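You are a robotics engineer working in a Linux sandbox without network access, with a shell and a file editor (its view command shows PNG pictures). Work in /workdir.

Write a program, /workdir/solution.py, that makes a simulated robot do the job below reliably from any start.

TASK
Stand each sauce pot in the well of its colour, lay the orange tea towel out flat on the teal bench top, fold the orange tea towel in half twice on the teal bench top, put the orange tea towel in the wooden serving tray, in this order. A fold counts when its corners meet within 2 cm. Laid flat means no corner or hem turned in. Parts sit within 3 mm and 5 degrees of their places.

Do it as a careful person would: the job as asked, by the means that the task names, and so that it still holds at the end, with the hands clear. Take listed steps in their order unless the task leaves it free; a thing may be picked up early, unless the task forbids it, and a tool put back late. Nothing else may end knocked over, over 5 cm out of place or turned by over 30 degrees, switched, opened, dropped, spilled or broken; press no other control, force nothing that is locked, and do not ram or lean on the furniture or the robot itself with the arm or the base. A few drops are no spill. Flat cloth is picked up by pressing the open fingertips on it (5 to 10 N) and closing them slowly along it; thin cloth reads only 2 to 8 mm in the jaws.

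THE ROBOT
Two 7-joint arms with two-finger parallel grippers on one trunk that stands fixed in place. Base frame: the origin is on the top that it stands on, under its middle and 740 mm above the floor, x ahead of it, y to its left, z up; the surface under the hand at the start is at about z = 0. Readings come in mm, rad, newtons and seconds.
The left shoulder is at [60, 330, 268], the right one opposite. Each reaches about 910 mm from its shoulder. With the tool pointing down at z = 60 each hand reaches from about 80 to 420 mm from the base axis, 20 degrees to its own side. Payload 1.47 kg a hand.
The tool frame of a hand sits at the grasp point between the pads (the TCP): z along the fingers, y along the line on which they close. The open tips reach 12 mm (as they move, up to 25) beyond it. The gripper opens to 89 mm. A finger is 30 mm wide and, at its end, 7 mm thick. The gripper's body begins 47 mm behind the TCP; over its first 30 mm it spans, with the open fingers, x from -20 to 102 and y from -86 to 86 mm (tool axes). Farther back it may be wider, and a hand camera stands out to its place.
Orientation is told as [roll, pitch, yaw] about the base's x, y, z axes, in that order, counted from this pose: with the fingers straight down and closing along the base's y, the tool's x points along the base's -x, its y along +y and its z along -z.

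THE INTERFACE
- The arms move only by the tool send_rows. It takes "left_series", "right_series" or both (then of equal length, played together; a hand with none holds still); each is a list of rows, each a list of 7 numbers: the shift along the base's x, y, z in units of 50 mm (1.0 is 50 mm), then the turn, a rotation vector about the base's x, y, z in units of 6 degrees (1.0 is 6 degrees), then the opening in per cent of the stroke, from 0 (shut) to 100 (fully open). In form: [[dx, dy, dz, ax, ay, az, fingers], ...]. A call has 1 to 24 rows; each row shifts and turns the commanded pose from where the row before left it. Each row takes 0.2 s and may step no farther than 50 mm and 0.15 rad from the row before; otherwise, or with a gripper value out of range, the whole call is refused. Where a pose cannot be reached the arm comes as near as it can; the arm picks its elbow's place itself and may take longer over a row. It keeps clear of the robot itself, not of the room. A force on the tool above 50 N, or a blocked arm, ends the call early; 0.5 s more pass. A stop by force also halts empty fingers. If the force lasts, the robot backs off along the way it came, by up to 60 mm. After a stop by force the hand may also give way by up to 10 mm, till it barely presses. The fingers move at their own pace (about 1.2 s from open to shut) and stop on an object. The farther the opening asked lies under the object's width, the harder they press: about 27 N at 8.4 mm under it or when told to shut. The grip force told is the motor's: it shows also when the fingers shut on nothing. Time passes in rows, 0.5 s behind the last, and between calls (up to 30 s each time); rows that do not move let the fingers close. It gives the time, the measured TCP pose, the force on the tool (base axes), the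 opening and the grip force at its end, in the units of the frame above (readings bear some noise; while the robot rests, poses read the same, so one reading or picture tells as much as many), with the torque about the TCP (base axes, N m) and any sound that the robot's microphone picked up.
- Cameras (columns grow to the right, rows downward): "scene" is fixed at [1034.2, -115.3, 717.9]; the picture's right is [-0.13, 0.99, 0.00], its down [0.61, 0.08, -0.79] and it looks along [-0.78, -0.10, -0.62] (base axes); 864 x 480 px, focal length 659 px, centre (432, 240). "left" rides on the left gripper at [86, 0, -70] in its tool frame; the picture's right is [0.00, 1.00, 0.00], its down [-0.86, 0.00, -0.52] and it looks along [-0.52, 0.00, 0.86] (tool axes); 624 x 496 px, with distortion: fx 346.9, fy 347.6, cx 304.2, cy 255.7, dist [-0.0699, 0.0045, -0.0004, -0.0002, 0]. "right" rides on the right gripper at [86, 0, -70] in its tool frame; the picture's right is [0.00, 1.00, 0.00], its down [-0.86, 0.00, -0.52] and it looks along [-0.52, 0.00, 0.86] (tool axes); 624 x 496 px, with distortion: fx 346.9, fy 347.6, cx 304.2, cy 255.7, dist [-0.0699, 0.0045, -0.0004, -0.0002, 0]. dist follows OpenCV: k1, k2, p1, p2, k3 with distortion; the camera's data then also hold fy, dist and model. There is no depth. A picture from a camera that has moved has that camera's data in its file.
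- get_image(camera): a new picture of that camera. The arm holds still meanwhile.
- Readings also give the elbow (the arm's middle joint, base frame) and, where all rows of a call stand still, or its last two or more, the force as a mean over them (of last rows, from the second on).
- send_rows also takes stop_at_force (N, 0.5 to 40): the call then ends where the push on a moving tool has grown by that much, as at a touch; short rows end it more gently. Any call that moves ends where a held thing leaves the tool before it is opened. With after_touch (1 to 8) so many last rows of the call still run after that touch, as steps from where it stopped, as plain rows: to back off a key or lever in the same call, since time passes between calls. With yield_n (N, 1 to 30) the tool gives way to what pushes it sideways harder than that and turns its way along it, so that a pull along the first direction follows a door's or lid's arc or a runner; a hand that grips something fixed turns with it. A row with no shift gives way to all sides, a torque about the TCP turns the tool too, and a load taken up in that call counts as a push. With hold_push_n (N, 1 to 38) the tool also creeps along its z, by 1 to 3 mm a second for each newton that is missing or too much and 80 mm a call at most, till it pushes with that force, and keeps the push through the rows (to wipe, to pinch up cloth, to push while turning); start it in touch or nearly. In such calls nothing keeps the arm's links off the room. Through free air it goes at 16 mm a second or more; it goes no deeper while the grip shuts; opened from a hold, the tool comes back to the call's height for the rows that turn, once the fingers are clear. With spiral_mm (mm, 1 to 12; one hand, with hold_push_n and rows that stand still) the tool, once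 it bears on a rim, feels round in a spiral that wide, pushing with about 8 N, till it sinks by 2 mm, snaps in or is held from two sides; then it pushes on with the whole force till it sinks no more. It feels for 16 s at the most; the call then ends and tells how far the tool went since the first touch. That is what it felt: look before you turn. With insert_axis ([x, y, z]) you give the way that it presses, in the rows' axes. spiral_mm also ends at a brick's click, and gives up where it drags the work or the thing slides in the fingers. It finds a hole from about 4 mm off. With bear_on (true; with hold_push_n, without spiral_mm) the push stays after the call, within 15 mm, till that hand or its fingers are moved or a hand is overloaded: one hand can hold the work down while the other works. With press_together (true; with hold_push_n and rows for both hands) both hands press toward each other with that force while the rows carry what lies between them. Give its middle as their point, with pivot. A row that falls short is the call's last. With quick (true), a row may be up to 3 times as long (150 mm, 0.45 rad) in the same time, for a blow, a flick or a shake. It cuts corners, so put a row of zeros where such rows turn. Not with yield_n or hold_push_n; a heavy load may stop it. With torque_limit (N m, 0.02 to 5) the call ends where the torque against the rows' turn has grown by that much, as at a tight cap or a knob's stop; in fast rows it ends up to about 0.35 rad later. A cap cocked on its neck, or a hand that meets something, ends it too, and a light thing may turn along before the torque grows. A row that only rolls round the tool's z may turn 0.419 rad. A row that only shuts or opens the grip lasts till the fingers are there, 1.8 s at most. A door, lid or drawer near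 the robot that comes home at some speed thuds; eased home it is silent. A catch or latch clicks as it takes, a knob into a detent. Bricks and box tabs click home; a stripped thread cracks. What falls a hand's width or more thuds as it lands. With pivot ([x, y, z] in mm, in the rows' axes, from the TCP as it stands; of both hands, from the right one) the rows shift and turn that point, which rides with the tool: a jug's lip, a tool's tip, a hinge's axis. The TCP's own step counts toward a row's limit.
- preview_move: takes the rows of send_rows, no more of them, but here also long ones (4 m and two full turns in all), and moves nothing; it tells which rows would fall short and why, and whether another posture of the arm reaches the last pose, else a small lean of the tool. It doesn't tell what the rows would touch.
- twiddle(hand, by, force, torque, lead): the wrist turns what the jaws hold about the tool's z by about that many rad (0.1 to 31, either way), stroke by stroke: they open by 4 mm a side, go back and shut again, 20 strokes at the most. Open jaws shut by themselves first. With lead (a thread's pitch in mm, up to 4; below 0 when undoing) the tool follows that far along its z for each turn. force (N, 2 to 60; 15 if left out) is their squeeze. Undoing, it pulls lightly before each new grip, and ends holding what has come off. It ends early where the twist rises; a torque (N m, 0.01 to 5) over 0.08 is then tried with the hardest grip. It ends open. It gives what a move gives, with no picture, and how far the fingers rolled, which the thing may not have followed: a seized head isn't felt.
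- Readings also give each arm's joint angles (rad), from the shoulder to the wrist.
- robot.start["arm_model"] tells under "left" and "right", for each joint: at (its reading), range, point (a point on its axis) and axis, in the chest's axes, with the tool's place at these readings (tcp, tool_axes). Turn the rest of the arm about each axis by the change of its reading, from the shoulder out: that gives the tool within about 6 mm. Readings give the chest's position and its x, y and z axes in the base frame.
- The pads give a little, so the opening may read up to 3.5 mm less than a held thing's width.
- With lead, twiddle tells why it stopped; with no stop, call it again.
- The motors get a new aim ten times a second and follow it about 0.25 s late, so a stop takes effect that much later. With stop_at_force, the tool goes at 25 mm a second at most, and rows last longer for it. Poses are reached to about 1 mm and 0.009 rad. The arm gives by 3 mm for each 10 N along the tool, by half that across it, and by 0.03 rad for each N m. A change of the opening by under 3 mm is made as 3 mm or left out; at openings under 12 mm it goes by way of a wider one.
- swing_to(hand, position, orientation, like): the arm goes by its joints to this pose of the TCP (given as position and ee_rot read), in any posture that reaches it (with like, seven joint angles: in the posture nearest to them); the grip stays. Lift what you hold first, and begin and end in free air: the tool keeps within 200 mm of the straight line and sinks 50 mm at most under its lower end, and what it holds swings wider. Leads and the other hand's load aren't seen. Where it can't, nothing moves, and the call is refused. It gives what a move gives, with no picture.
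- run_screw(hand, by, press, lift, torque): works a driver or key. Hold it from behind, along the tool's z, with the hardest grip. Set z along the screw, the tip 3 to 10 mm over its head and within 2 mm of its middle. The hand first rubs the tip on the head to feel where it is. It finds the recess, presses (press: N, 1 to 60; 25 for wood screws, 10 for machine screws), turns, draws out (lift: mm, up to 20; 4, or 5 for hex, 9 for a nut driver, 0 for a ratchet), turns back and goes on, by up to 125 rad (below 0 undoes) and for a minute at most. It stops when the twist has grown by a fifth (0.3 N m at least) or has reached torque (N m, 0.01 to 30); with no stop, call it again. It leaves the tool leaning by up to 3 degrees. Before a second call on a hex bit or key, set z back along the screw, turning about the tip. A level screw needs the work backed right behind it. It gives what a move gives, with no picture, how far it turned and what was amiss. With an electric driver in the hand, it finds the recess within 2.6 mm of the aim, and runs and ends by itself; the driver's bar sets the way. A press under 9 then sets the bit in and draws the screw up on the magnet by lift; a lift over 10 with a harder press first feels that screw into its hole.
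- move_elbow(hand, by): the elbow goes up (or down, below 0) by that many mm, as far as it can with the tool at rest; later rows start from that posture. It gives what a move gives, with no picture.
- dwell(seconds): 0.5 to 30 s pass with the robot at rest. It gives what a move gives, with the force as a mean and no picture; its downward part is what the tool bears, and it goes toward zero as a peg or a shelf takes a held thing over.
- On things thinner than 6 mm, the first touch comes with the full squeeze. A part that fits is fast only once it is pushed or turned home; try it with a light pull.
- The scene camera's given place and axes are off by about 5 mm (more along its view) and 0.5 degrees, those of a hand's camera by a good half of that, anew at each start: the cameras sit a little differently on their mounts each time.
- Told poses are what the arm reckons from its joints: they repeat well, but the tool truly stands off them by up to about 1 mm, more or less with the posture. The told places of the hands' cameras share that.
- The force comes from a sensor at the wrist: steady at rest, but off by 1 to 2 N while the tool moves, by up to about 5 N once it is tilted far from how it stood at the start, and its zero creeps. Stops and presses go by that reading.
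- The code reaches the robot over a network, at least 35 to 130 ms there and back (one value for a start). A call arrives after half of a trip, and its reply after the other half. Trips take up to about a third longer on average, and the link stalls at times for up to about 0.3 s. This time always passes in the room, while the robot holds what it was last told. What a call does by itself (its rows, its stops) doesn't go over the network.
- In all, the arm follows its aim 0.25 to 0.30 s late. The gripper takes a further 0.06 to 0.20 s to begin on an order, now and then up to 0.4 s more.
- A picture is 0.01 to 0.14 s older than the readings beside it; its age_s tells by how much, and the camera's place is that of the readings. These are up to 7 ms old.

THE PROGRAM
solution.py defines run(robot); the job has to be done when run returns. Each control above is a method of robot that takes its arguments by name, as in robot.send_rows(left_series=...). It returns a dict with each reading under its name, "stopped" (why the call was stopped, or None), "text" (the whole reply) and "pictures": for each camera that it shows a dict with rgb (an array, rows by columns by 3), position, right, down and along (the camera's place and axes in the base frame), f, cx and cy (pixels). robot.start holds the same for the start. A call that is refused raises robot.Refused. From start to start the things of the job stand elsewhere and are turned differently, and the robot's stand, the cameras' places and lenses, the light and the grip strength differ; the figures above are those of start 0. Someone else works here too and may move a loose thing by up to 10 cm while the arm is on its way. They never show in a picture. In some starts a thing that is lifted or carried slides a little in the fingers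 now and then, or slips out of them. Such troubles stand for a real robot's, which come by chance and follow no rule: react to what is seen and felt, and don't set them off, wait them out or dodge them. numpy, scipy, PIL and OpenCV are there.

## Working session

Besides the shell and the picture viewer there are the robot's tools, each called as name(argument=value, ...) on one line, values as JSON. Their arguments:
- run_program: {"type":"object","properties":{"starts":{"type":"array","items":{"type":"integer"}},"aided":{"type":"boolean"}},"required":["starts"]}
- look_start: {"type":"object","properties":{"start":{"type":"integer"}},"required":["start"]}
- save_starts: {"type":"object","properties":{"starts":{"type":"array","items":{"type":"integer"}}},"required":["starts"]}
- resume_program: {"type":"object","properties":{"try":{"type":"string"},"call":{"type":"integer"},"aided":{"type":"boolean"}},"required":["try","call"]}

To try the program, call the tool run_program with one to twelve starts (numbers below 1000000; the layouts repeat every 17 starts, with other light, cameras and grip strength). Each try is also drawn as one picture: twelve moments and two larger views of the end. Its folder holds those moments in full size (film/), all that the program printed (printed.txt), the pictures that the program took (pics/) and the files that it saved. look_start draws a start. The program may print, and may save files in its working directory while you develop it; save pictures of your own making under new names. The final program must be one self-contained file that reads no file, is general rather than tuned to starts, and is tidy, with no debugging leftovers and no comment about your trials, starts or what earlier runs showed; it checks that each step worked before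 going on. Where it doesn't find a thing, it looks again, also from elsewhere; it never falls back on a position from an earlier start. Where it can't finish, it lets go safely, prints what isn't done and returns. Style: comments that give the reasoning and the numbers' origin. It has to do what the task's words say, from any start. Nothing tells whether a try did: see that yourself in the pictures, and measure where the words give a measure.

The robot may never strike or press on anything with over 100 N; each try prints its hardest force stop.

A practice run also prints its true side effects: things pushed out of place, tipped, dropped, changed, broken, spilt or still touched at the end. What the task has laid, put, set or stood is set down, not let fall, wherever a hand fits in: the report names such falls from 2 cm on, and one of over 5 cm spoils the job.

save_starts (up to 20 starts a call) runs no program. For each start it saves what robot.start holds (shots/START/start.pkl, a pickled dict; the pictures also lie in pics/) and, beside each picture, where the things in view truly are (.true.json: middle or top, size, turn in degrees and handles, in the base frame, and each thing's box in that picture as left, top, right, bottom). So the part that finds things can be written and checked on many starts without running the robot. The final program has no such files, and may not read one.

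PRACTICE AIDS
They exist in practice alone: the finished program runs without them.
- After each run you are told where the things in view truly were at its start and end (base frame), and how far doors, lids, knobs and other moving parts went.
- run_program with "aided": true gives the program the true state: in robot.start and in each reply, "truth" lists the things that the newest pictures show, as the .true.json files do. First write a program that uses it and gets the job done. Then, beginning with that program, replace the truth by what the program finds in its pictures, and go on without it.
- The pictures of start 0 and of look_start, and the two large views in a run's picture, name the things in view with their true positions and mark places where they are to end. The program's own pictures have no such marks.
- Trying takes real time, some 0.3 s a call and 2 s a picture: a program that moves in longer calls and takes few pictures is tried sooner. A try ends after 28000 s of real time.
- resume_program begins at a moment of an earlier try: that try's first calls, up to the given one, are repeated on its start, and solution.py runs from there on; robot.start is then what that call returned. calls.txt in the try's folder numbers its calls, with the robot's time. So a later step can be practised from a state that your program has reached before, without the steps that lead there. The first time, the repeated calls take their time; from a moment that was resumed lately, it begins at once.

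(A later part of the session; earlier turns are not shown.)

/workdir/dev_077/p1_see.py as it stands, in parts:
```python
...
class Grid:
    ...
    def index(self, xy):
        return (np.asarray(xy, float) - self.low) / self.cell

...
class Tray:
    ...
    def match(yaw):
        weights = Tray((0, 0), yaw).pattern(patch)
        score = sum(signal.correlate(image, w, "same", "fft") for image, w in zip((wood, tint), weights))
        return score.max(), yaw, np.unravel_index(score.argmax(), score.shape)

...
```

```bash
cd /workdir/dev && cat p3_pots.py
```

```text
# --------------------------------------------------------------- the survey

SURE = 0.8   # pots score 0.85 or more, other patches 0.72 or less


class Survey(Room):
    """Finds the bench and the things on it, and how the hands' cameras are mounted."""

    def __init__(self, robot):
        super().__init__(robot)
        self.well_colours = None
        self.doubted = set()   # the colours of pots that may have toppled

    @property
    def wells(self):
        return dict(zip(self.well_colours, self.tray.wells))

    def stands(self, colour):
        return colour in self.pots and dist(self.pots[colour][0], self.wells[colour]) < 5

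    def set_tray(self, tray):
        """The pots that stand in their wells go where the tray goes."""
        standing = [c for c in COLOURS if self.well_colours and self.stands(c)]
        self.tray = tray
        self.pots.update({c: (self.wells[c], FLOOR_Z) for c in standing})

    def overviews(self, back=False):
        """Pictures of the whole bench from 500 mm up, each hand sweeping its half;
        with `back`, from other places, which show what lies behind the arms' feet."""
        stations = ([(400, 50, 175, 14), (400, 330, 180, 14), (410, 400, 180, -12), (330, 570, 195, 14)] if not back else
                    [(260, 70, 150, 0), (470, 200, 180, -10), (140, 640, 235, 0)])
        views = []
        self.gap = dict.fromkeys(HANDS, STROKE)
        for pair in zip(stations, stations[::-1]):
            goals = {h: Pose((x, side * y, 430), side * yaw, (lean, 0))
                     for h, side, (x, y, yaw, lean) in zip(HANDS, (1, -1), pair)}
            ways = {h: self.route(h, self.pose(h), goals[h]) for h in HANDS}
            for hand in HANDS:
                self.prepare(hand, ways[hand])
            self.move(ways)
            views += [self.look(h) for h in HANDS]
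        return views

    def survey(self):
        """Looks for everything afresh; where something is missing, from other places too."""
        if self.bench is None:
            # The arms may start with the wrist near its stop, so they first swing to a
            # plain posture, the one farther out first so that the other finds room.
            for hand in sorted(HANDS, key=lambda h: -self.pose(h).p[1] * self.shoulder[h][1]):
                self.swing(hand, Pose((400, self.shoulder[hand][1], 430), 180, (14, 0)))
        else:
            for hand in sorted(HANDS, key=lambda h: self.pose(h).p[1] * self.shoulder[h][1]):
                self.park(hand)
        views, tray = [], None
        for back in (False, True):
            views += self.overviews(back)
            bench = find_bench(views) if self.bench is None else self.bench
            tray = None if bench is None else find_tray(views, bench)
            if tray is None:
                continue
            # This search is good to 8 mm; a closer measure within that still holds.
            if self.tray is None or np.abs(tray.footprint - self.tray.footprint).max() > 12:
                self.set_tray(tray)
            self.bench = bench
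            self.heap = find_heap(views, bench, self.tray)
            self.note_pots(views)
            if self.heap and len(self.pots) == len(COLOURS):
                break
        LOG("survey", self.now["time"], self.bench, tray and (tray.middle, tray.yaw), self.heap, list(self.pots.items()))
        if tray is None:
            raise GiveUp("the tray was not found")

    def bench_places(self, step):
        places = Grid(self.bench.min(axis=0), self.bench.max(axis=0), step).xy.reshape(-1, 2)
        return places[depth_in(self.bench, places) > 0]

    def note_pots(self, views):
        places = self.bench_places(4.0)
        in_tray = depth_in(self.tray.footprint, places) > 0
        for colour in COLOURS:
            if self.well_colours and self.stands(colour):
                continue
            self.pots.pop(colour, None)
            for region, foot in ((places[~in_tray], 0.0), (places[in_tray], FLOOR_Z)):
                found = [f for f in (find_pot(v, colour, region, foot) for v in views) if f[0] > SURE]
                if found and colour not in self.pots:
                    best = max(found, key=lambda f: f[0])[1]
                    self.pots[colour] = np.median([p for _, p in found if dist(p, best) < 20], axis=0), foot
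            if self.well_colours and colour not in self.pots:
                grid = Grid(self.bench.min(axis=0), self.bench.max(axis=0), 4.0)
                patch = ndimage.uniform_filter(grid.share(views, colour, POT_RADIUS) * self.only_pot(colour, grid.xy), 7)
                if patch.max() > 0.25:
                    self.note_pot(colour, grid.place(np.unravel_index(patch.argmax(), patch.shape)))
                    self.doubted.add(colour)

    def note_pot(self, colour, place):
        self.pots[colour] = place, FLOOR_Z * (depth_in(self.tray.footprint, place) > 0)

    def only_pot(self, colour, places):
        """Where this colour can only be its pot's: off its well, the other pots' labels and
        the robot's white feet."""
        posts = self.posts((colour, "towel"))
        posts = np.r_[posts[posts[:, 3] == 0, :3], [(*self.wells[colour], RIM_RADIUS + 2)]]
        aside = np.linalg.norm(places[..., None, :] - posts[:, :2], axis=-1) - posts[:, 2]
        return (aside.min(axis=-1) > 4) & (depth_in(self.bench, places) > 0)

    def shape_in(self, view, colour):
        return view and pot_shape(view, colour, *self.pots[colour], lambda places: self.only_pot(colour, places))

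    def inspect(self, colour):
        """Looks straight down on a pot till two looks agree, since it may still be rolling.
        Returns the direction of its lid if it lies, else None."""
        for hand in sorted(HANDS, key=lambda h: abs(dist(self.pots[colour][0], self.shoulder[h][:2]) - 330)):
            for _ in range(4):
                old = self.pots[colour][0]
                shape = self.shape_in(self.look_at(hand, at(old, POT_RADIUS), 220, leans=(-18, 0, -40, 20)), colour)
                LOG("inspect", colour, hand, old, shape, TRUE(self, colour), self.now["time"])
                if not shape:
                    break
                self.note_pot(colour, shape[0])
                if dist(shape[0], old) < 3:
                    return shape[1]
        return None

    def sightings(self, hand, target, find):
        """What `find` makes of up to three close pictures, the hand turned three ways."""
        sides = [(-80, -55, -110), (0, 25, -25), (80, 55, 110)]
        if self.twist(hand, self.pose(hand)) > 0:
            sides.reverse()
        views = (self.look_at(hand, target, 235, twists) for twists in sides)
        found = [(view, find(view)) for view in views if view is not None]
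        return [(view, places) for view, places in found if places is not None]

    def calibrate_on_wells(self, hand):
        """Finds this hand's camera mount, and with it the wells to half a millimetre."""
        def rims(view):
            places, scores = find_rims(view, self.tray)
            return places if scores.min() > 0.05 else None

        seen = self.sightings(hand, at(self.tray.wells.mean(axis=0), RIM_Z), rims)
        if len(seen) < 2:
            return False
        mount, x, misfit = fit_mount(seen, RIM_Z, lambda x: Tray(x[:2], x[2]).wells,
                                     np.r_[self.tray.middle, self.tray.yaw])
        LOG("mount wells", hand, len(seen), mount, misfit)
        if misfit > 1.5:
            return False
        self.mount[hand], self.tray = mount, Tray(x[:2], x[2])
        votes = sum(rim_votes(*sighting) for sighting in seen)
        self.well_colours = [COLOURS[k] for k in optimize.linear_sum_assignment(-votes)[1]]
        return True

    def calibrate_on_pot(self, hand, colour):
        old, foot = self.pots[colour]

        def lid(view):
            score, place = find_pot(view, colour, square(old, 20), foot)
            return place[None] if score > SURE else None

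        seen = self.sightings(hand, at(old, foot + POT_HEIGHT), lid)
        if len(seen) < 2:
            return False
        mount, place, misfit = fit_mount(seen, foot + POT_HEIGHT, lambda x: x[None], old)
        LOG("mount pot", hand, len(seen), mount, misfit)
        if misfit > 1.5:
            return False
        self.mount[hand], self.pots[colour] = mount, (place, foot)
        return True

    def calibrate(self):
        """The wells are the best marks; a hand that is too far from them uses a pot."""
        first = self.nearer_hand(self.tray.wells.mean(axis=0))
        for _ in range(3):
            if self.calibrate_on_wells(first):
                break
            self.survey()
        else:
            raise GiveUp("the wells were not found")
        hand = other(first)
        foot = self.shoulder[hand][:2]
        if dist(self.tray.wells.mean(axis=0), foot) > 620 or not self.calibrate_on_wells(hand):
            handy = sorted(self.pots, key=lambda c: abs(dist(self.pots[c][0], foot) - 380))
            any(self.calibrate_on_pot(hand, colour) for colour in handy[:2])


# ------------------------------------------------------------------ the pots

POT_GAP, RELEASE_GAP = 56.0, 45.0   # 10 mm a side to take a pot, 5 mm to let it go
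GRASP_Z = 46.0                      # the pads' middle over the pot's foot: above the tray's wall
SLIDE = 24.0                        # how far a pot can slide down before it leaves the pads


def pot_pose(place, foot, yaw, lean):
    """The hand round a pot; the pads' middle lies 10 mm beyond the TCP. The hand leans
    only about the line on which it closes, so the pads stay upright."""
    pose = Pose(np.zeros(3), yaw, (lean, 0))
    return pose.to(at(place, foot + GRASP_Z) - 10 * pose.axes[:, 2])


def lying_pose(place, foot, lid, turn, lean):
    """The hand round a lying pot, turned so far from its lid's direction: across it at the
    same spot as on a standing one, or over its ends. With the pads' middle 23 mm up,
    the tips' corners stay 3 mm off the bench."""
    pose = Pose(np.zeros(3), lid + turn, (lean, 0))
    along = 0.0 if turn % 180 else GRASP_Z - POT_HEIGHT / 2
    return pose.to(at(place + along * direction(lid), foot + 23) - 10 * pose.axes[:, 2])


def pot_points(lean, slid=0.0):
    """The foot of a held pot that has slid down so far, in the tool frame."""
    pose = pot_pose(np.zeros(2), slid, 0.0, lean)
    return (at(POT_RADIUS * direction(np.arange(0.0, 360.0, 45.0)), 0.0) - pose.p) @ pose.axes


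class PotJob(Survey):
    """Stands the pots in their wells."""

    def __init__(self, robot):
        super().__init__(robot)
        self.failed = []    # (colour, hand, lean) with which a move went wrong
        self.blocked = []   # (hand, pose) that the robot said it could not reach
        self.relayed = set()

    def strain(self, hand, colour, pose, gap):
        """The cost of having the hand round the pot in this pose; infinite if it cannot be."""
        above = self.approach(pose)
        if not (self.in_reach(hand, pose) and self.in_reach(hand, above)):
            return np.inf
        room = min(self.clearance(p, gap, (colour, "towel")) for p in (pose, pose.toward(above, 0.5), above))
        apart = dist(pose.p[:2], self.shoulder[other(hand)][:2])
        # The robot lets a hand near the other arm's foot or across the mast, and a wrist behind
        # its own foot, only in some postures.
        cramped = (max(0.0, 200 - apart) + max(0.0, 130 - pose.p[0]) * (pose.p[1] * self.shoulder[hand][1] < 0)
                   + max(0.0, 247 * pose.axes[0, 2] - pose.p[0]) / 2) / 12
        tried = sum(h == hand and dist(p.p, pose.p) < 30 and abs(wrap(p.yaw - pose.yaw)) < 25 and dist(p.lean, pose.lean) < 5
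                    for h, p in self.blocked)
        cost = abs(self.twist(hand, pose)) / 60 + 25 / np.clip(room, 3, 25) + cramped + 15 * tried
        return cost if room > 3 and apart > 140 else np.inf

    def holds(self, hand, colour, place, foot, lean, gap):
        """The best ways, with their costs, to have the hand round the pot standing at this place."""
        poses = [pot_pose(place, foot, self.bearing(hand, place) + 180 + twist, lean) for twist in range(-150, 151, 10)]
        options = sorted(((self.strain(hand, colour, pose, gap), pose) for pose in poses), key=lambda o: o[0])
        return [option for option in options[:8:3] if option[0] < np.inf]

    @staticmethod
    def approach(pose):
        return pose.moved(-75 * pose.axes[:, 2])

    def plan(self, colour, place, foot, most=np.inf):
        """Finds a hand and its poses to take the pot from where it stands to the place, at a
        cost of no more than `most`."""
        plans = []
        for hand, lean in itertools.product(HANDS, (0, 15, -15, 30, -30, 42, -42)):
            takes = self.holds(hand, colour, *self.pots[colour], lean, POT_GAP)
            sets = self.holds(hand, colour, place, foot, lean, RELEASE_GAP) if takes else []
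            cost = abs(lean) / 8 + 10 * self.failed.count((colour, hand, lean))
            plans += [(cost + a + b + max(self.stretch(hand, p) for p in (take, put)) / 300, hand, take, put)
                      for a, take in takes for b, put in sets]
        for cost, hand, take, put in sorted(plans, key=lambda p: p[0])[:40]:
            if (cost <= most and self.clear_route(hand, self.pose(hand), self.approach(take), POT_GAP, self.load[hand])
                    and self.clear_route(hand, take.moved(25 * UP), put.moved(30 * UP), 35,
                                         pot_points(take.lean[0]), (colour,))):
                return hand, take, put
        return None

    def free_spots(self, colour, hand):
        """Some spots for a pot, on its way to its well, where this hand has room all round."""
        start, well = self.pots[colour][0], self.wells[colour]
        spots = [p for p in self.bench_places(30.0)
                 if 270 < dist(p, self.shoulder[hand][:2]) < 540 and dist(p, start) > 60 and p[0] > 170
                 and depth_in(self.bench, p) > 70 and self.room_at(at(p, 10)[None], (colour,)) > 55]
        return sorted(spots, key=lambda p: dist(p, start) + 0.5 * dist(p, well))[:80:8]

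    def relay_plan(self, colour):
        """Where no one grip serves both ends well, the pot first goes to a free spot from which
        the hand nearer the well can take it with any lean."""
        for spot in self.free_spots(colour, self.nearer_hand(self.wells[colour])):
            plan = self.plan(colour, spot, 0.0)
            if plan:
                return plan
        return None

    def raising_plan(self, colour, lid):
        """A lying pot is taken with the fingers leaning toward its foot, and a quarter turn
        about the line on which they close stands it up. The camera allows 42 degrees of
        lean its way and the box on the hand's back 65. Where there is no room for such a
        grip, the pot is first laid on a free spot, its lid toward the shoulder."""
        raising = [(0, -50, 40), (180, 25, -65), (180, 34, -56)]
        shifting = [(turn, lean, None) for lean in (0, -15, 15, -30, 30) for turn in (0, 180, 90, 270)]
        hands = sorted(HANDS, key=lambda h: dist(self.pots[colour][0], self.shoulder[h][:2]))
        place, foot = self.pots[colour]
        # In the tray, it may also lie on the wells' rims.
        for z, (turn, lean, raised), hand in itertools.product([foot] + [RIM_Z] * int(foot > 0), raising + shifting, hands):
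            take, gap = lying_pose(place, z, lid, turn, lean), 80.0 if turn % 180 else POT_GAP
            if (colour, hand, lean) in self.failed or self.strain(hand, colour, take, gap) > 12:
                continue
            for spot in self.free_spots(colour, hand):
                if raised:
                    puts = self.holds(hand, colour, spot, 0.0, raised, RELEASE_GAP)
                else:
                    poses = [lying_pose(spot, 0.0, self.bearing(hand, spot) + 180 + k, turn, lean) for k in (0, 45, -45)]
                    puts = [(self.strain(hand, colour, pose, gap), pose) for pose in poses]
                for cost, put in puts:
                    if cost < 4 and self.clearance(put, gap) > 10:
                        return hand, take, put, gap
        raise GiveUp("no way was found to stand the %s pot up" % colour)

    def has_pot(self, hand):
        """Gripped across or by its ends; the pads give a little."""
        return self.gap[hand] == 0 and min(abs(self.opening(hand) + 1 - w) for w in (2 * POT_RADIUS, POT_HEIGHT)) < 4.5

    def fail(self, colour, hand, pose):
        self.failed.append((colour, hand, pose.lean[0]))
        self.doubted.add(colour)

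    def hover(self, colour, hand, take, gap):
        """Takes the open hand to just before the pot. Returns a picture from there, since
        the pot may have been moved meanwhile, or None."""
        self.park(other(hand))
        self.gap[hand] = gap
        if self.travel(hand, self.approach(take)):
            return self.look(hand)
        self.fail(colour, hand, take)
        self.park(hand)
        return None

    def grasp(self, colour, hand, take, **options):
        """Grips the pot from there and lifts it a little; tells whether the hand has it."""
        gap, way = self.gap[hand], [take.moved(-45 * take.axes[:, 2]), take]
        known = self.pots.pop(colour)
        self.prepare(hand, way + [take.moved(75 * UP)])
        if not self.reaches({hand: way}):
            self.pots[colour] = known
            self.blocked.append((hand, take))
            return False
        if not self.move({hand: way}, 25.0, **options):
            self.settle(hand, take)
            self.grip({hand: 0.0})
            if self.has_pot(hand):
                self.move({hand: take.moved((25 + SLIDE) * UP)}, 25.0)
                return True
        self.fail(colour, hand, take)
        self.let_go(hand, gap)
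        return False

    def take_pot(self, colour, hand, take):
        """Returns the pose in which the standing pot was gripped, or None."""
        view = self.hover(colour, hand, take, POT_GAP)
        if view is None:
            return None
        old, foot = self.pots[colour]
        # Before an arm's white foot, only the sides of the white pot stand out.
        for span, enough in ((130, SURE), (8, 0.25)):
            score, place = find_pot(view, colour, square(old, span), foot)
            LOG("take", colour, hand, score, place, old, TRUE(self, colour))
            if score > enough:
                break
        else:
            self.fail(colour, hand, take)
            del self.pots[colour]
            return None
        self.pots[colour] = place, foot
        take = pot_pose(place, foot, take.yaw, take.lean[0])
        if dist(place, old) > 15:
            self.doubted.add(colour)
        elif self.grasp(colour, hand, take):
            self.load[hand] = pot_points(take.lean[0], SLIDE)
            return take
        return None

    def raise_pot(self, colour, lid):
        hand, take, put, gap = self.raising_plan(colour, lid)
        LOG("raise", colour, hand, take.p, take.yaw, take.lean[0], put.p, put.yaw, put.lean[0], gap, self.now["time"])
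        view = self.hover(colour, hand, take, gap)
        shape = self.shape_in(view, colour)
        if view is None or shape and dist(shape[0], self.pots[colour][0]) > 8:
            return
        if self.grasp(colour, hand, take, stop_at_force=15.0):
            self.move({hand: take.moved(70 * UP)}, 25.0)
            self.load[hand] = pot_points(put.lean[0]) if put.lean[0] != take.lean[0] else self.load[hand]
            if self.set_down(colour, hand, put, gap):
                self.failed.clear()
            else:
                self.give_back(colour, hand, take, gap)

    def let_go(self, hand, gap=RELEASE_GAP):
        self.grip({hand: gap})
        self.load[hand] = np.zeros((0, 3))
        back = self.approach(self.pose(hand))
        if self.move({hand: back}, 30.0) or self.off(hand, back) > 15:
            self.rise(hand)

    def carry(self, hand, goal):
        return self.travel(hand, goal, 35.0) and self.has_pot(hand)

    def lower(self, hand, goal):
        """Lowers the held pot till it bears; tells how far above the goal the hand is then.
        Brushing a well's wall stays under 10 N."""
        self.move({hand: goal.moved(-1.5 * UP)}, 5.0, stop_at_force=10.0)
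        LOG("lowered", self.pose(hand).p - goal.p, self.force(hand), bool(self.now["stopped"]))
        return self.pose(hand).p[2] - goal.p[2]

    def set_down(self, colour, hand, put, gap=RELEASE_GAP):
        """Sets the held pot on the bench or on the tray's floor and lets it go; tells
        whether it got there."""
        if not self.carry(hand, put.moved((10 + SLIDE) * UP)):
            return False
        self.lower(hand, put)
        self.note_pot(colour, (put.p + 10 * put.axes[:, 2])[:2])
        self.let_go(hand, gap)
        return True

    def give_back(self, colour, hand, origin, gap=RELEASE_GAP):
        """After a carry that failed: the way was blocked, the tray has moved or the pot has
        slipped out. If the hand still has it, it goes back to where it was taken."""
        self.fail(colour, hand, origin)
        if not (self.has_pot(hand) and self.set_down(colour, hand, origin, gap)):
            self.put_aside(hand)
        self.survey()

    def put_aside(self, hand):
        """Empties the hand: a pot is lowered onto the nearest free spot till it bears."""
        here = self.pose(hand)
        if self.has_pot(hand):
            spots = [p for p in self.bench_places(30.0) if depth_in(self.bench, p) > 50 and self.room_at(at(p, 10)[None]) > 55]
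            goals = [pot_pose(p, 10 + SLIDE, here.yaw, here.lean[0]) for p in sorted(spots, key=lambda p: dist(p, here.p[:2]))]
            any(self.carry(hand, goal) for goal in [g for g in goals if self.in_reach(hand, g)][:24:3])
            self.lower(hand, self.pose(hand).to(at(self.pose(hand).p, 30)))
        self.let_go(hand, min(STROKE, max(RELEASE_GAP, self.opening(hand) + 12)))

    def sight_well(self, colour, hand, put):
        """Holds the pot so that the camera sees the well just past it, 12 degrees off the
        fingers' direction. Returns the well's place and how far the pot has slid, or None."""
        well = self.wells[colour]
        hovers = []
        for turn, depth, aside in itertools.product((0, 45, -45, 90, -90), (215.0, 240.0, 270.0), (0.21, 0.1)):
            hover = Pose(put.p, put.yaw + turn, put.lean)
            hover = hover.to(at(well, RIM_Z) - hover.axes @ (86 - aside * depth, 0, depth - 70))
            if hover.p[2] > 138 + SLIDE and self.in_reach(hand, hover):
                hovers.append(hover)
        for hover in hovers[:10:3]:
            if self.carry(hand, hover):
                break
            if not self.has_pot(hand):
                return None
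        else:
            LOG("no hover")
            return (well, 0.0) if self.carry(hand, put.moved((70 + SLIDE) * UP)) else None
        view, pose = self.look(hand), self.pose(hand)
        rim, score = climb(lambda p: rim_score(view, p), well, 9.0)
        pads = pose.p + 10 * pose.axes[:, 2]
        drop = pot_drop(view, pads[:2], pads[2] - GRASP_Z)
        LOG("rim", colour, rim - well, score, rim_votes(view, rim[None])[0], "drop", drop, pads - (0, 0, 16), TRUE(self, colour))
        if score < 0.05 or COLOURS[rim_votes(view, rim[None]).argmax()] != colour:
            return None
        self.set_tray(Tray(self.tray.middle + rim - well, self.tray.yaw))
        return rim, drop

    def insert(self, colour, hand, put):
        """Takes the held pot into its well; tells whether it stands there."""
        for _ in range(3):
            sighted = self.sight_well(colour, hand, put)
            if sighted is None:
                return False
            well, drop = sighted
            goal = pot_pose(well, FLOOR_Z, put.yaw, put.lean[0])
            over = goal.moved((24 + drop) * UP)
            way = [goal.moved((70 + SLIDE) * UP), over]
            self.prepare(hand, way + [goal, self.approach(goal)])
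            if not self.reaches({hand: way + [goal]}) or self.move({hand: way}, 25.0):
                return False
            self.settle(hand, over)
            # The well is 18 mm deep, so a pot that bears within 8 mm of the floor is in it.
            # One that has slid down in the fingers bears sooner: there the wall is felt for.
            seated = self.lower(hand, goal) <= 8
            if not seated and self.has_pot(hand):
                self.send({hand: [[0.0] * 7] * 4}, hold_push_n=8.0, spiral_mm=5.0, insert_axis=[0, 0, -1])
                high = self.pose(hand).p[2] - goal.p[2]
                seated = high <= 8 or high - drop <= 8 and "two sides" in self.now["text"]
                LOG("spiral", high, self.now["text"][:200])
            if seated and self.has_pot(hand):
                self.let_go(hand)
                self.pots[colour] = well, FLOOR_Z
                return True
            self.move({hand: self.pose(hand).to(at(self.pose(hand).p, goal.p[2] + 70 + SLIDE))}, 25.0)
        return False

    def move_pot(self, colour):
        """One step toward the well: upright, to a spot from where it can be reached, or into it."""
        lid = self.inspect(colour) if colour in self.doubted else None
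        if lid is not None:
            self.raise_pot(colour, lid)
            return
        # An easy move costs 3 to 8. One that strains the arm is tried only after a relay.
        plan = self.plan(colour, self.wells[colour], FLOOR_Z, np.inf if colour in self.relayed else 10.0)
        relay = None if plan else self.relay_plan(colour)
        plan = None if relay else plan or self.plan(colour, self.wells[colour], FLOOR_Z)
        if not (plan or relay):
            raise GiveUp("no way was found to reach the %s pot" % colour)
        hand, take, put = plan or relay
        LOG("plan" if plan else "relay", colour, hand, take.p, take.yaw, take.lean[0], put.p, put.yaw, self.now["time"])
        origin = self.take_pot(colour, hand, take)
        if origin and not (self.insert if plan else self.set_down)(colour, hand, put):
            self.give_back(colour, hand, origin)
        elif origin:
            self.relayed.add(colour)

    def check_pots(self):
        """Whether the four lids show in a row at the wells' pitch, which also tells where the
        tray is now. If they do not, even after a survey, the strays are forgotten."""
        for again in (False, True):
            if again:
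                self.survey()
            row_middle = self.tray.wells.mean(axis=0)
            view = self.look_at(self.nearer_hand(row_middle), at(row_middle, FLOOR_Z + POT_HEIGHT), 260 + 40 * again)
            found = {c: find_pot(view, c, square(well, 22), FLOOR_Z) for c, well in self.wells.items() if view}
            LOG("check", [(score, place is not None and place - self.wells[c]) for c, (score, place) in found.items()])
            places = {c: place for c, (score, place) in found.items() if score > 0.5}
            if len(places) == len(COLOURS):
                tray = tray_from_rims(np.array(list(places.values())))
                if max(map(dist, tray.wells, places.values())) < 4:
                    self.set_tray(tray)
                    return True
        for colour, well in self.wells.items():
            if colour not in places or dist(places[colour], well) > 10:
                del self.pots[colour]
        return False

    def stand_pots(self):
        for _ in range(30):   # eight moves at the most if all goes well
            if all(map(self.stands, COLOURS)) and self.check_pots():
                return
            if len(self.pots) < len(COLOURS):
                self.survey()
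            todo = [c for c in self.pots if not self.stands(c)]
            if todo:
                # A pot that may have toppled is in the others' way. A well near an arm's foot
                # needs a leaning hand, so it is filled while its neighbours are empty.
                self.move_pot(min(todo, key=lambda c: (c not in self.doubted, min(dist(self.wells[c], s[:2]) for s in self.shoulder.values()))))
            elif len(self.pots) < len(COLOURS):
                break
        raise GiveUp("not in their wells: " + ", ".join(c for c in COLOURS if not self.stands(c)))
```

```bash
cd /workdir && python3 - <<'E'
import glob,re,json,numpy as np
R=[]
for d in sorted(glob.glob('runs/07[0-9]_*/log.txt')+glob.glob('runs/06*/log.txt')+glob.glob('runs/081_*/log.txt')):
    L=open(d).read().split('\n')
    for i,l in enumerate(L):
        m=re.match(r'rim (\w+) .* drop (\S+) (\[.*?\]) \{(\[.*?\])',l)
        if m: R.append((float(m.group(2)),json.loads(m.group(3))[2]-json.loads(m.group(4))[2],m.group(1),d[5:17]))
e=np.array([r[0]-r[1] for r in R]); print(len(R),e.mean().round(1),e.std().round(1),e.min(),e.max())
print([r for r in R if r[0]>7 or r[1]>7])
for d in sorted(glob.glob('runs/081_*/log.txt')):
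    L=open(d).read().split('\n')
    for i,l in enumerate(L):
        if l.startswith('STATE 1'):
            p=next(x for x in L[i::-1] if x.startswith('  pic')); print(d[14:17],p[p.index('('):][:190])
E
cat dev/b.sh; grep -n 'LOG\|DEBUG\|TRUE\|trace\|_tb' dev/p0_core.py dev/p1_see.py dev/p1t_see.py | head; sed -n 1,60p dev/p0_core.py
```

```text
194 -0.5 3.8 -21.5 21.5
[(20.5, 0, 'green', '073_start55/'), (21.0, 0, 'red', '073_start56/'), (-2.5, 19, 'red', '074_start69/'), (5.0, 19, 'green', '074_start74/'), (0.0, 17, 'green', '074_start74/'), (7.5, -14, 'yellow', '074_start74/'), (10.5, 12, 'white', '077_start85/'), (10.5, 11, 'white', '077_start85/'), (9.0, 9, 'white', '077_start85/'), (17.0, 17, 'white', '081_start113'), (16.5, 16, 'white', '081_start113'), (15.5, 15, 'white', '081_start113')]
104 (0.957 ([376,-362] 88.3 [403,281]) [389,272] [394,277] [1.2,4.1,5.8,3.9] 1) {9 [[507,-567,1],[513,-181,1],[248,-160,7],[233,-547,1]] 0.97}
105 (0.967 ([340,-431] 81.1 [403,281]) [392,269] [399,280] [2.9,4.7,5.3,1.9] 1) {9 [[446,-653,1],[502,-262,1],[242,-218,1],[176,-595,1]] 0.98}
106 (0.976 ([380,-387] 97.1 [399,284]) [390,276] [395,282] [2.45,3.22,2.75,2.24] 1) {11 [[542,-571,1],[492,-186,10],[221,-211,3],[265,-600,1]] 1}
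107 (0.977 ([343,-123] 94.8 [404,281]) [398,272] [400,279] [7.4,1.6,0.3,6.2] 1) {14 [[466,83,6],[482,-302,14],[227,-332,1],[191,59,1]] 1}
107 (0.975 ([340,-243] 87.7 [402,282]) [392,273] [399,279] [7.3,3.4,1.2,3.0] 1) {17 [[198,-435,10],[217,-49,10],[487,-51,1],[464,-439,17]] 0.99}
109 (0.984 ([369,-362] 96.1 [401,283]) [394,277] [398,281] [2.95,4.37,3.26,4.98] 1) {8 [[525,-542,5],[482,-153,3],[210,-179,1],[250,-571,1]] 1}
112 (0.955 ([359,-382] 90 [399,278]) [387,273] [394,276] [4.39,2.71,0.98,3.49] 1) {12 [[489,-584,1],[494,-196,4],[224,-188,2],[218,-568,1]] 0.96}
113 (0.978 ([335,-24] 81.3 [403,282]) [395,271] [401,280] [4.5,3.3,6.4,8.9] 1) {16 [[230,192,4],[173,-197,2],[435,-239,1],[499,147,11]] 0.99}
114 (0.975 ([341,-164] 96.6 [403,280]) [395,272] [401,278] [5.3,3.3,3.3,7.8] 0.985) {9 [[496,-344,7],[453,46,1],[181,13,2],[230,-371,1]] 1}
115 (0.974 ([315,-297] 91.4 [402,285]) [390,276] [395,279] [3.25,1.28,2.07,1.13] 1) {12 [[190,-499,7],[176,-112,1],[449,-96,4],[460,-488,11]] 0.99}
116 (0.977 ([372,-352] 93.6 [404,284]) [391,265] [399,281] [4.8,0.8,5.5,1.0] 1) {12 [[222,-166,1],[255,-551,3],[519,-540,1],[496,-148,1]] 0.99}
117 (0.976 ([379,-362] 88.6 [404,283]) [393,278] [397,279] [3.43,0.62,2.42,3.0] 1) {16 [[507,-568,1],[526,-180,1],[253,-168,16],[235,-553,4]] 0.99}
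cd /workdir; cat dev/p0_core.py dev/p1_see.py dev/p1t_see.py dev/p2_room.py dev/p3_pots.py dev/p4_towel.py dev/dbg.py "$@" > solution.py; python3 -c "import ast;ast.parse(open(\"solution.py\").read())"; date
dev/p1_see.py:250:    LOG("shape", colour, stands.fun, lies.fun, lies.x, seam(view, at(lies.x, z), at(direction(lies.x[2]), 0)), seam(view, at(lies.x, z), -at(direction(lies.x[2]), 0)))
import itertools
from collections import namedtuple
from functools import cached_property

import cv2
import numpy as np
from scipy import ndimage, optimize, signal
from scipy.spatial.transform import Rotation

HANDS = ("left", "right")
UP = np.array([0.0, 0.0, 1.0])
TOOL_DOWN = np.diag([-1.0, 1.0, -1.0])   # tool axes at roll = pitch = yaw = 0
TEAL = np.array([0.345, 0.51, 0.51])     # the bench's colour in a neutral picture
STROKE = 89.0                            # mm between the fully open fingers


class GiveUp(Exception):
    """A step cannot be finished; the message says what is not done."""


# ----------------------------------------------------------------- geometry

def unit(v):
    return np.asarray(v, float) / max(np.linalg.norm(v), 1e-9)


def dist(a, b):
    return float(np.linalg.norm(np.subtract(a, b)))


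def heading(v):
    return float(np.degrees(np.arctan2(v[1], v[0])))


def direction(degrees):
    return np.stack([np.cos(np.radians(degrees)), np.sin(np.radians(degrees))], axis=-1)


def left_of(v):
    return np.stack([-v[..., 1], v[..., 0]], axis=-1)


def wrap(degrees):
    return (degrees + 180.0) % 360.0 - 180.0


def at(xy, z):
    """Points from their x, y (any further coordinate is dropped) and a height."""
    xy = np.asarray(xy, float)[..., :2]
    return np.concatenate([xy, np.broadcast_to(z, xy.shape[:-1])[..., None]], axis=-1)


def climb(score, start, span):
    """The best point of `score` within `span` of `start`, by ever finer grids."""
    square = np.array(list(itertools.product(range(-6, 7), repeat=2)), float)
    for step in (span / 6, span / 24, span / 96):
        places = start + step * square
        scores = score(places)
        start = places[scores.argmax()]
    return start, float(scores.max())
```

```bash
cd /workdir; wc -l dev/p0_core.py dev/p1_see.py dev/p1t_see.py dev/p2_room.py dev/p3_pots.py dev/p4_towel.py dev/dbg.py dev/e4.py; cat dev/b.sh; cat dev/dbg.py; cat dev/e4.py; cat dev/ed1.py
```

```text
   365 dev/p0_core.py
   264 dev/p1_see.py
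   244 dev/p1t_see.py
   263 dev/p2_room.py
   545 dev/p3_pots.py
  1173 dev/p4_towel.py
    74 dev/dbg.py
     7 dev/e4.py
  2935 total
cd /workdir; cat dev/p0_core.py dev/p1_see.py dev/p1t_see.py dev/p2_room.py dev/p3_pots.py dev/p4_towel.py dev/dbg.py "$@" > solution.py; python3 -c "import ast;ast.parse(open(\"solution.py\").read())"; date

import time as _time, traceback as _tb
np.set_printoptions(precision=2, suppress=True, linewidth=200)
def _f(x):
    if isinstance(x, (float, np.floating)): return '%.3g' % x if abs(x) < 100 else '%.0f' % x
    if isinstance(x, np.ndarray):
        m = np.abs(x).max() if x.size else 0
        return str(np.round(x.astype(float), 2).tolist() if m < 5 else np.round(x.astype(float), 1).tolist() if m < 100 else np.round(x).astype(int).tolist()).replace(' ', '')
    if isinstance(x, (tuple, list)): return '(' + ' '.join(map(_f, x)) + ')'
    if isinstance(x, dict): return '{' + ' '.join(_f(np.array(v) if isinstance(v, list) else v) for v in x.values()) + '}'
    return str(x)
def LOG(*a):
    with open('log.txt', 'a') as f: print(*map(_f, a), file=f)
def truth(a, name):
    r = [x for x in a.now.get('truth') or [] if name in x['name']]
    return r[0] if r else None
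def TRUE(a, name):
    t = truth(a, {'red': 'chilli', 'white': 'garlic', 'green': 'mint', 'yellow': 'mango'}.get(name, name))
    return t and {k: v for k, v in t.items() if k in (('own_corners', 'lies_open', 'top_z') if name == 'towel' else ('centre', 'tilt'))}
def DEBUG_LOOK(a, cam='scene'):
    if a.aided: a.look(cam); LOG('  scene', '#%d' % a.pics, a.calls, TRUE(a, 'towel'), [a.opening(h) for h in HANDS])
def DEBUG_LIMIT(a):
    if a.now['time'] > T_LIMIT: raise TimeUp()
class TimeUp(BaseException): pass
T_LIMIT = 1000
def DEBUG_CORNERS(a, stage, history):
    t = truth(a, 'towel')
    if not (a.aided and t and stage >= 2 and history[-2:] != [stage] * 2): return
    C = np.array(t['own_corners'], float); mid = np.array(t['centre'][:2], float)
    groups = [C] if stage > 2 else [C[[0, 3]], C[[1, 2]]]
    LOG('SPREAD', stage, [round(max(dist(p, q) for p in g for q in g)) for g in groups], C)
    for g in groups:
        c = g.mean(axis=0); hand = a.nearer_hand(c)
        v = a.look_at(hand, c, 170.0)
        if v: LOG('  close', stage, '#%d' % a.pics, hand, TRUE(a, 'towel'))
class Dbg(TowelJob):
    calls = 0
    def note(self, reply):
        self.calls += 1
        if reply.get('stopped') and 'as was asked' not in reply['stopped']: LOG('   STOP', self.calls, reply['stopped'][:110])
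        for h in HANDS:
            if reply.get(h + '_elbow', [0])[0] < -100: LOG('   ELBOW', self.calls, h, np.array(reply[h + '_elbow']))
        return super().note(reply)
    def reaches(self, paths):
        self.calls += 1
        series = self.rows(paths, step=400.0, row_turn=1.5)
        try: text = self.robot.preview_move(**{h + "_series": r for h, r in series.items()})['text']
        except self.robot.Refused as e: text = 'short REFUSED ' + str(e)
        r = 'short' not in text
        if not r: LOG('   short', self.calls, [(h, q.p, q.yaw, q.lean) for h, p in paths.items() for q in [p if isinstance(p, Pose) else p[-1]]], text[:260].replace('\n', ' '))
        return r
    pics = 0
    def look(self, camera):
        self.pics += 1
        return super().look(camera)
    def travel(self, hand, goal, *a, **k):
        r = super().travel(hand, goal, *a, **k)
        if not r: LOG('   no travel', self.calls, hand, self.pose(hand).p, goal.p, goal.yaw, goal.lean)
        return r
    def move(self, paths, step=48.0, **o):
        r = super().move(paths, step, **o)
        for h, p in paths.items():
            g = p if isinstance(p, Pose) else p[-1]
            if not r and self.off(h, g) > 8: LOG('   OFF', self.calls, h, self.pose(h).p, g.p, g.yaw, g.lean)
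        return r
def main(robot, *steps):
    j = Dbg(robot); j.aided = bool(robot.start.get('truth'))
    try:
        for s in steps: s(j)
    except TimeUp: LOG('GIVEUP time')
    except GiveUp as e: LOG('GIVEUP', e); print('GIVEUP', e)
    except Exception: LOG(_tb.format_exc()); print(_tb.format_exc()[-300:])
    j.clear_hands()
    LOG('done', j.now['time'], _time.process_time())
real_run = run
def run(robot):
    j = Dbg(robot); j.aided = bool(robot.start.get('truth'))
    globals()['TowelJob'] = lambda robot: j
    try: real_run(robot)
    except TimeUp: LOG('GIVEUP time'); j.clear_hands()
    LOG('done', j.now['time'], _time.process_time())
import re
def sub(path, old, new, n=1):
    s = open(path).read()
    assert s.count(old) == n, (path, s.count(old), old[:60])
    open(path, 'w').write(s.replace(old, new))
def between(path, a, b, new):
    s = open(path).read()
    i = s.index(a); j = s.index(b, i)
    open(path, 'w').write(s[:i] + new + s[j:])
```

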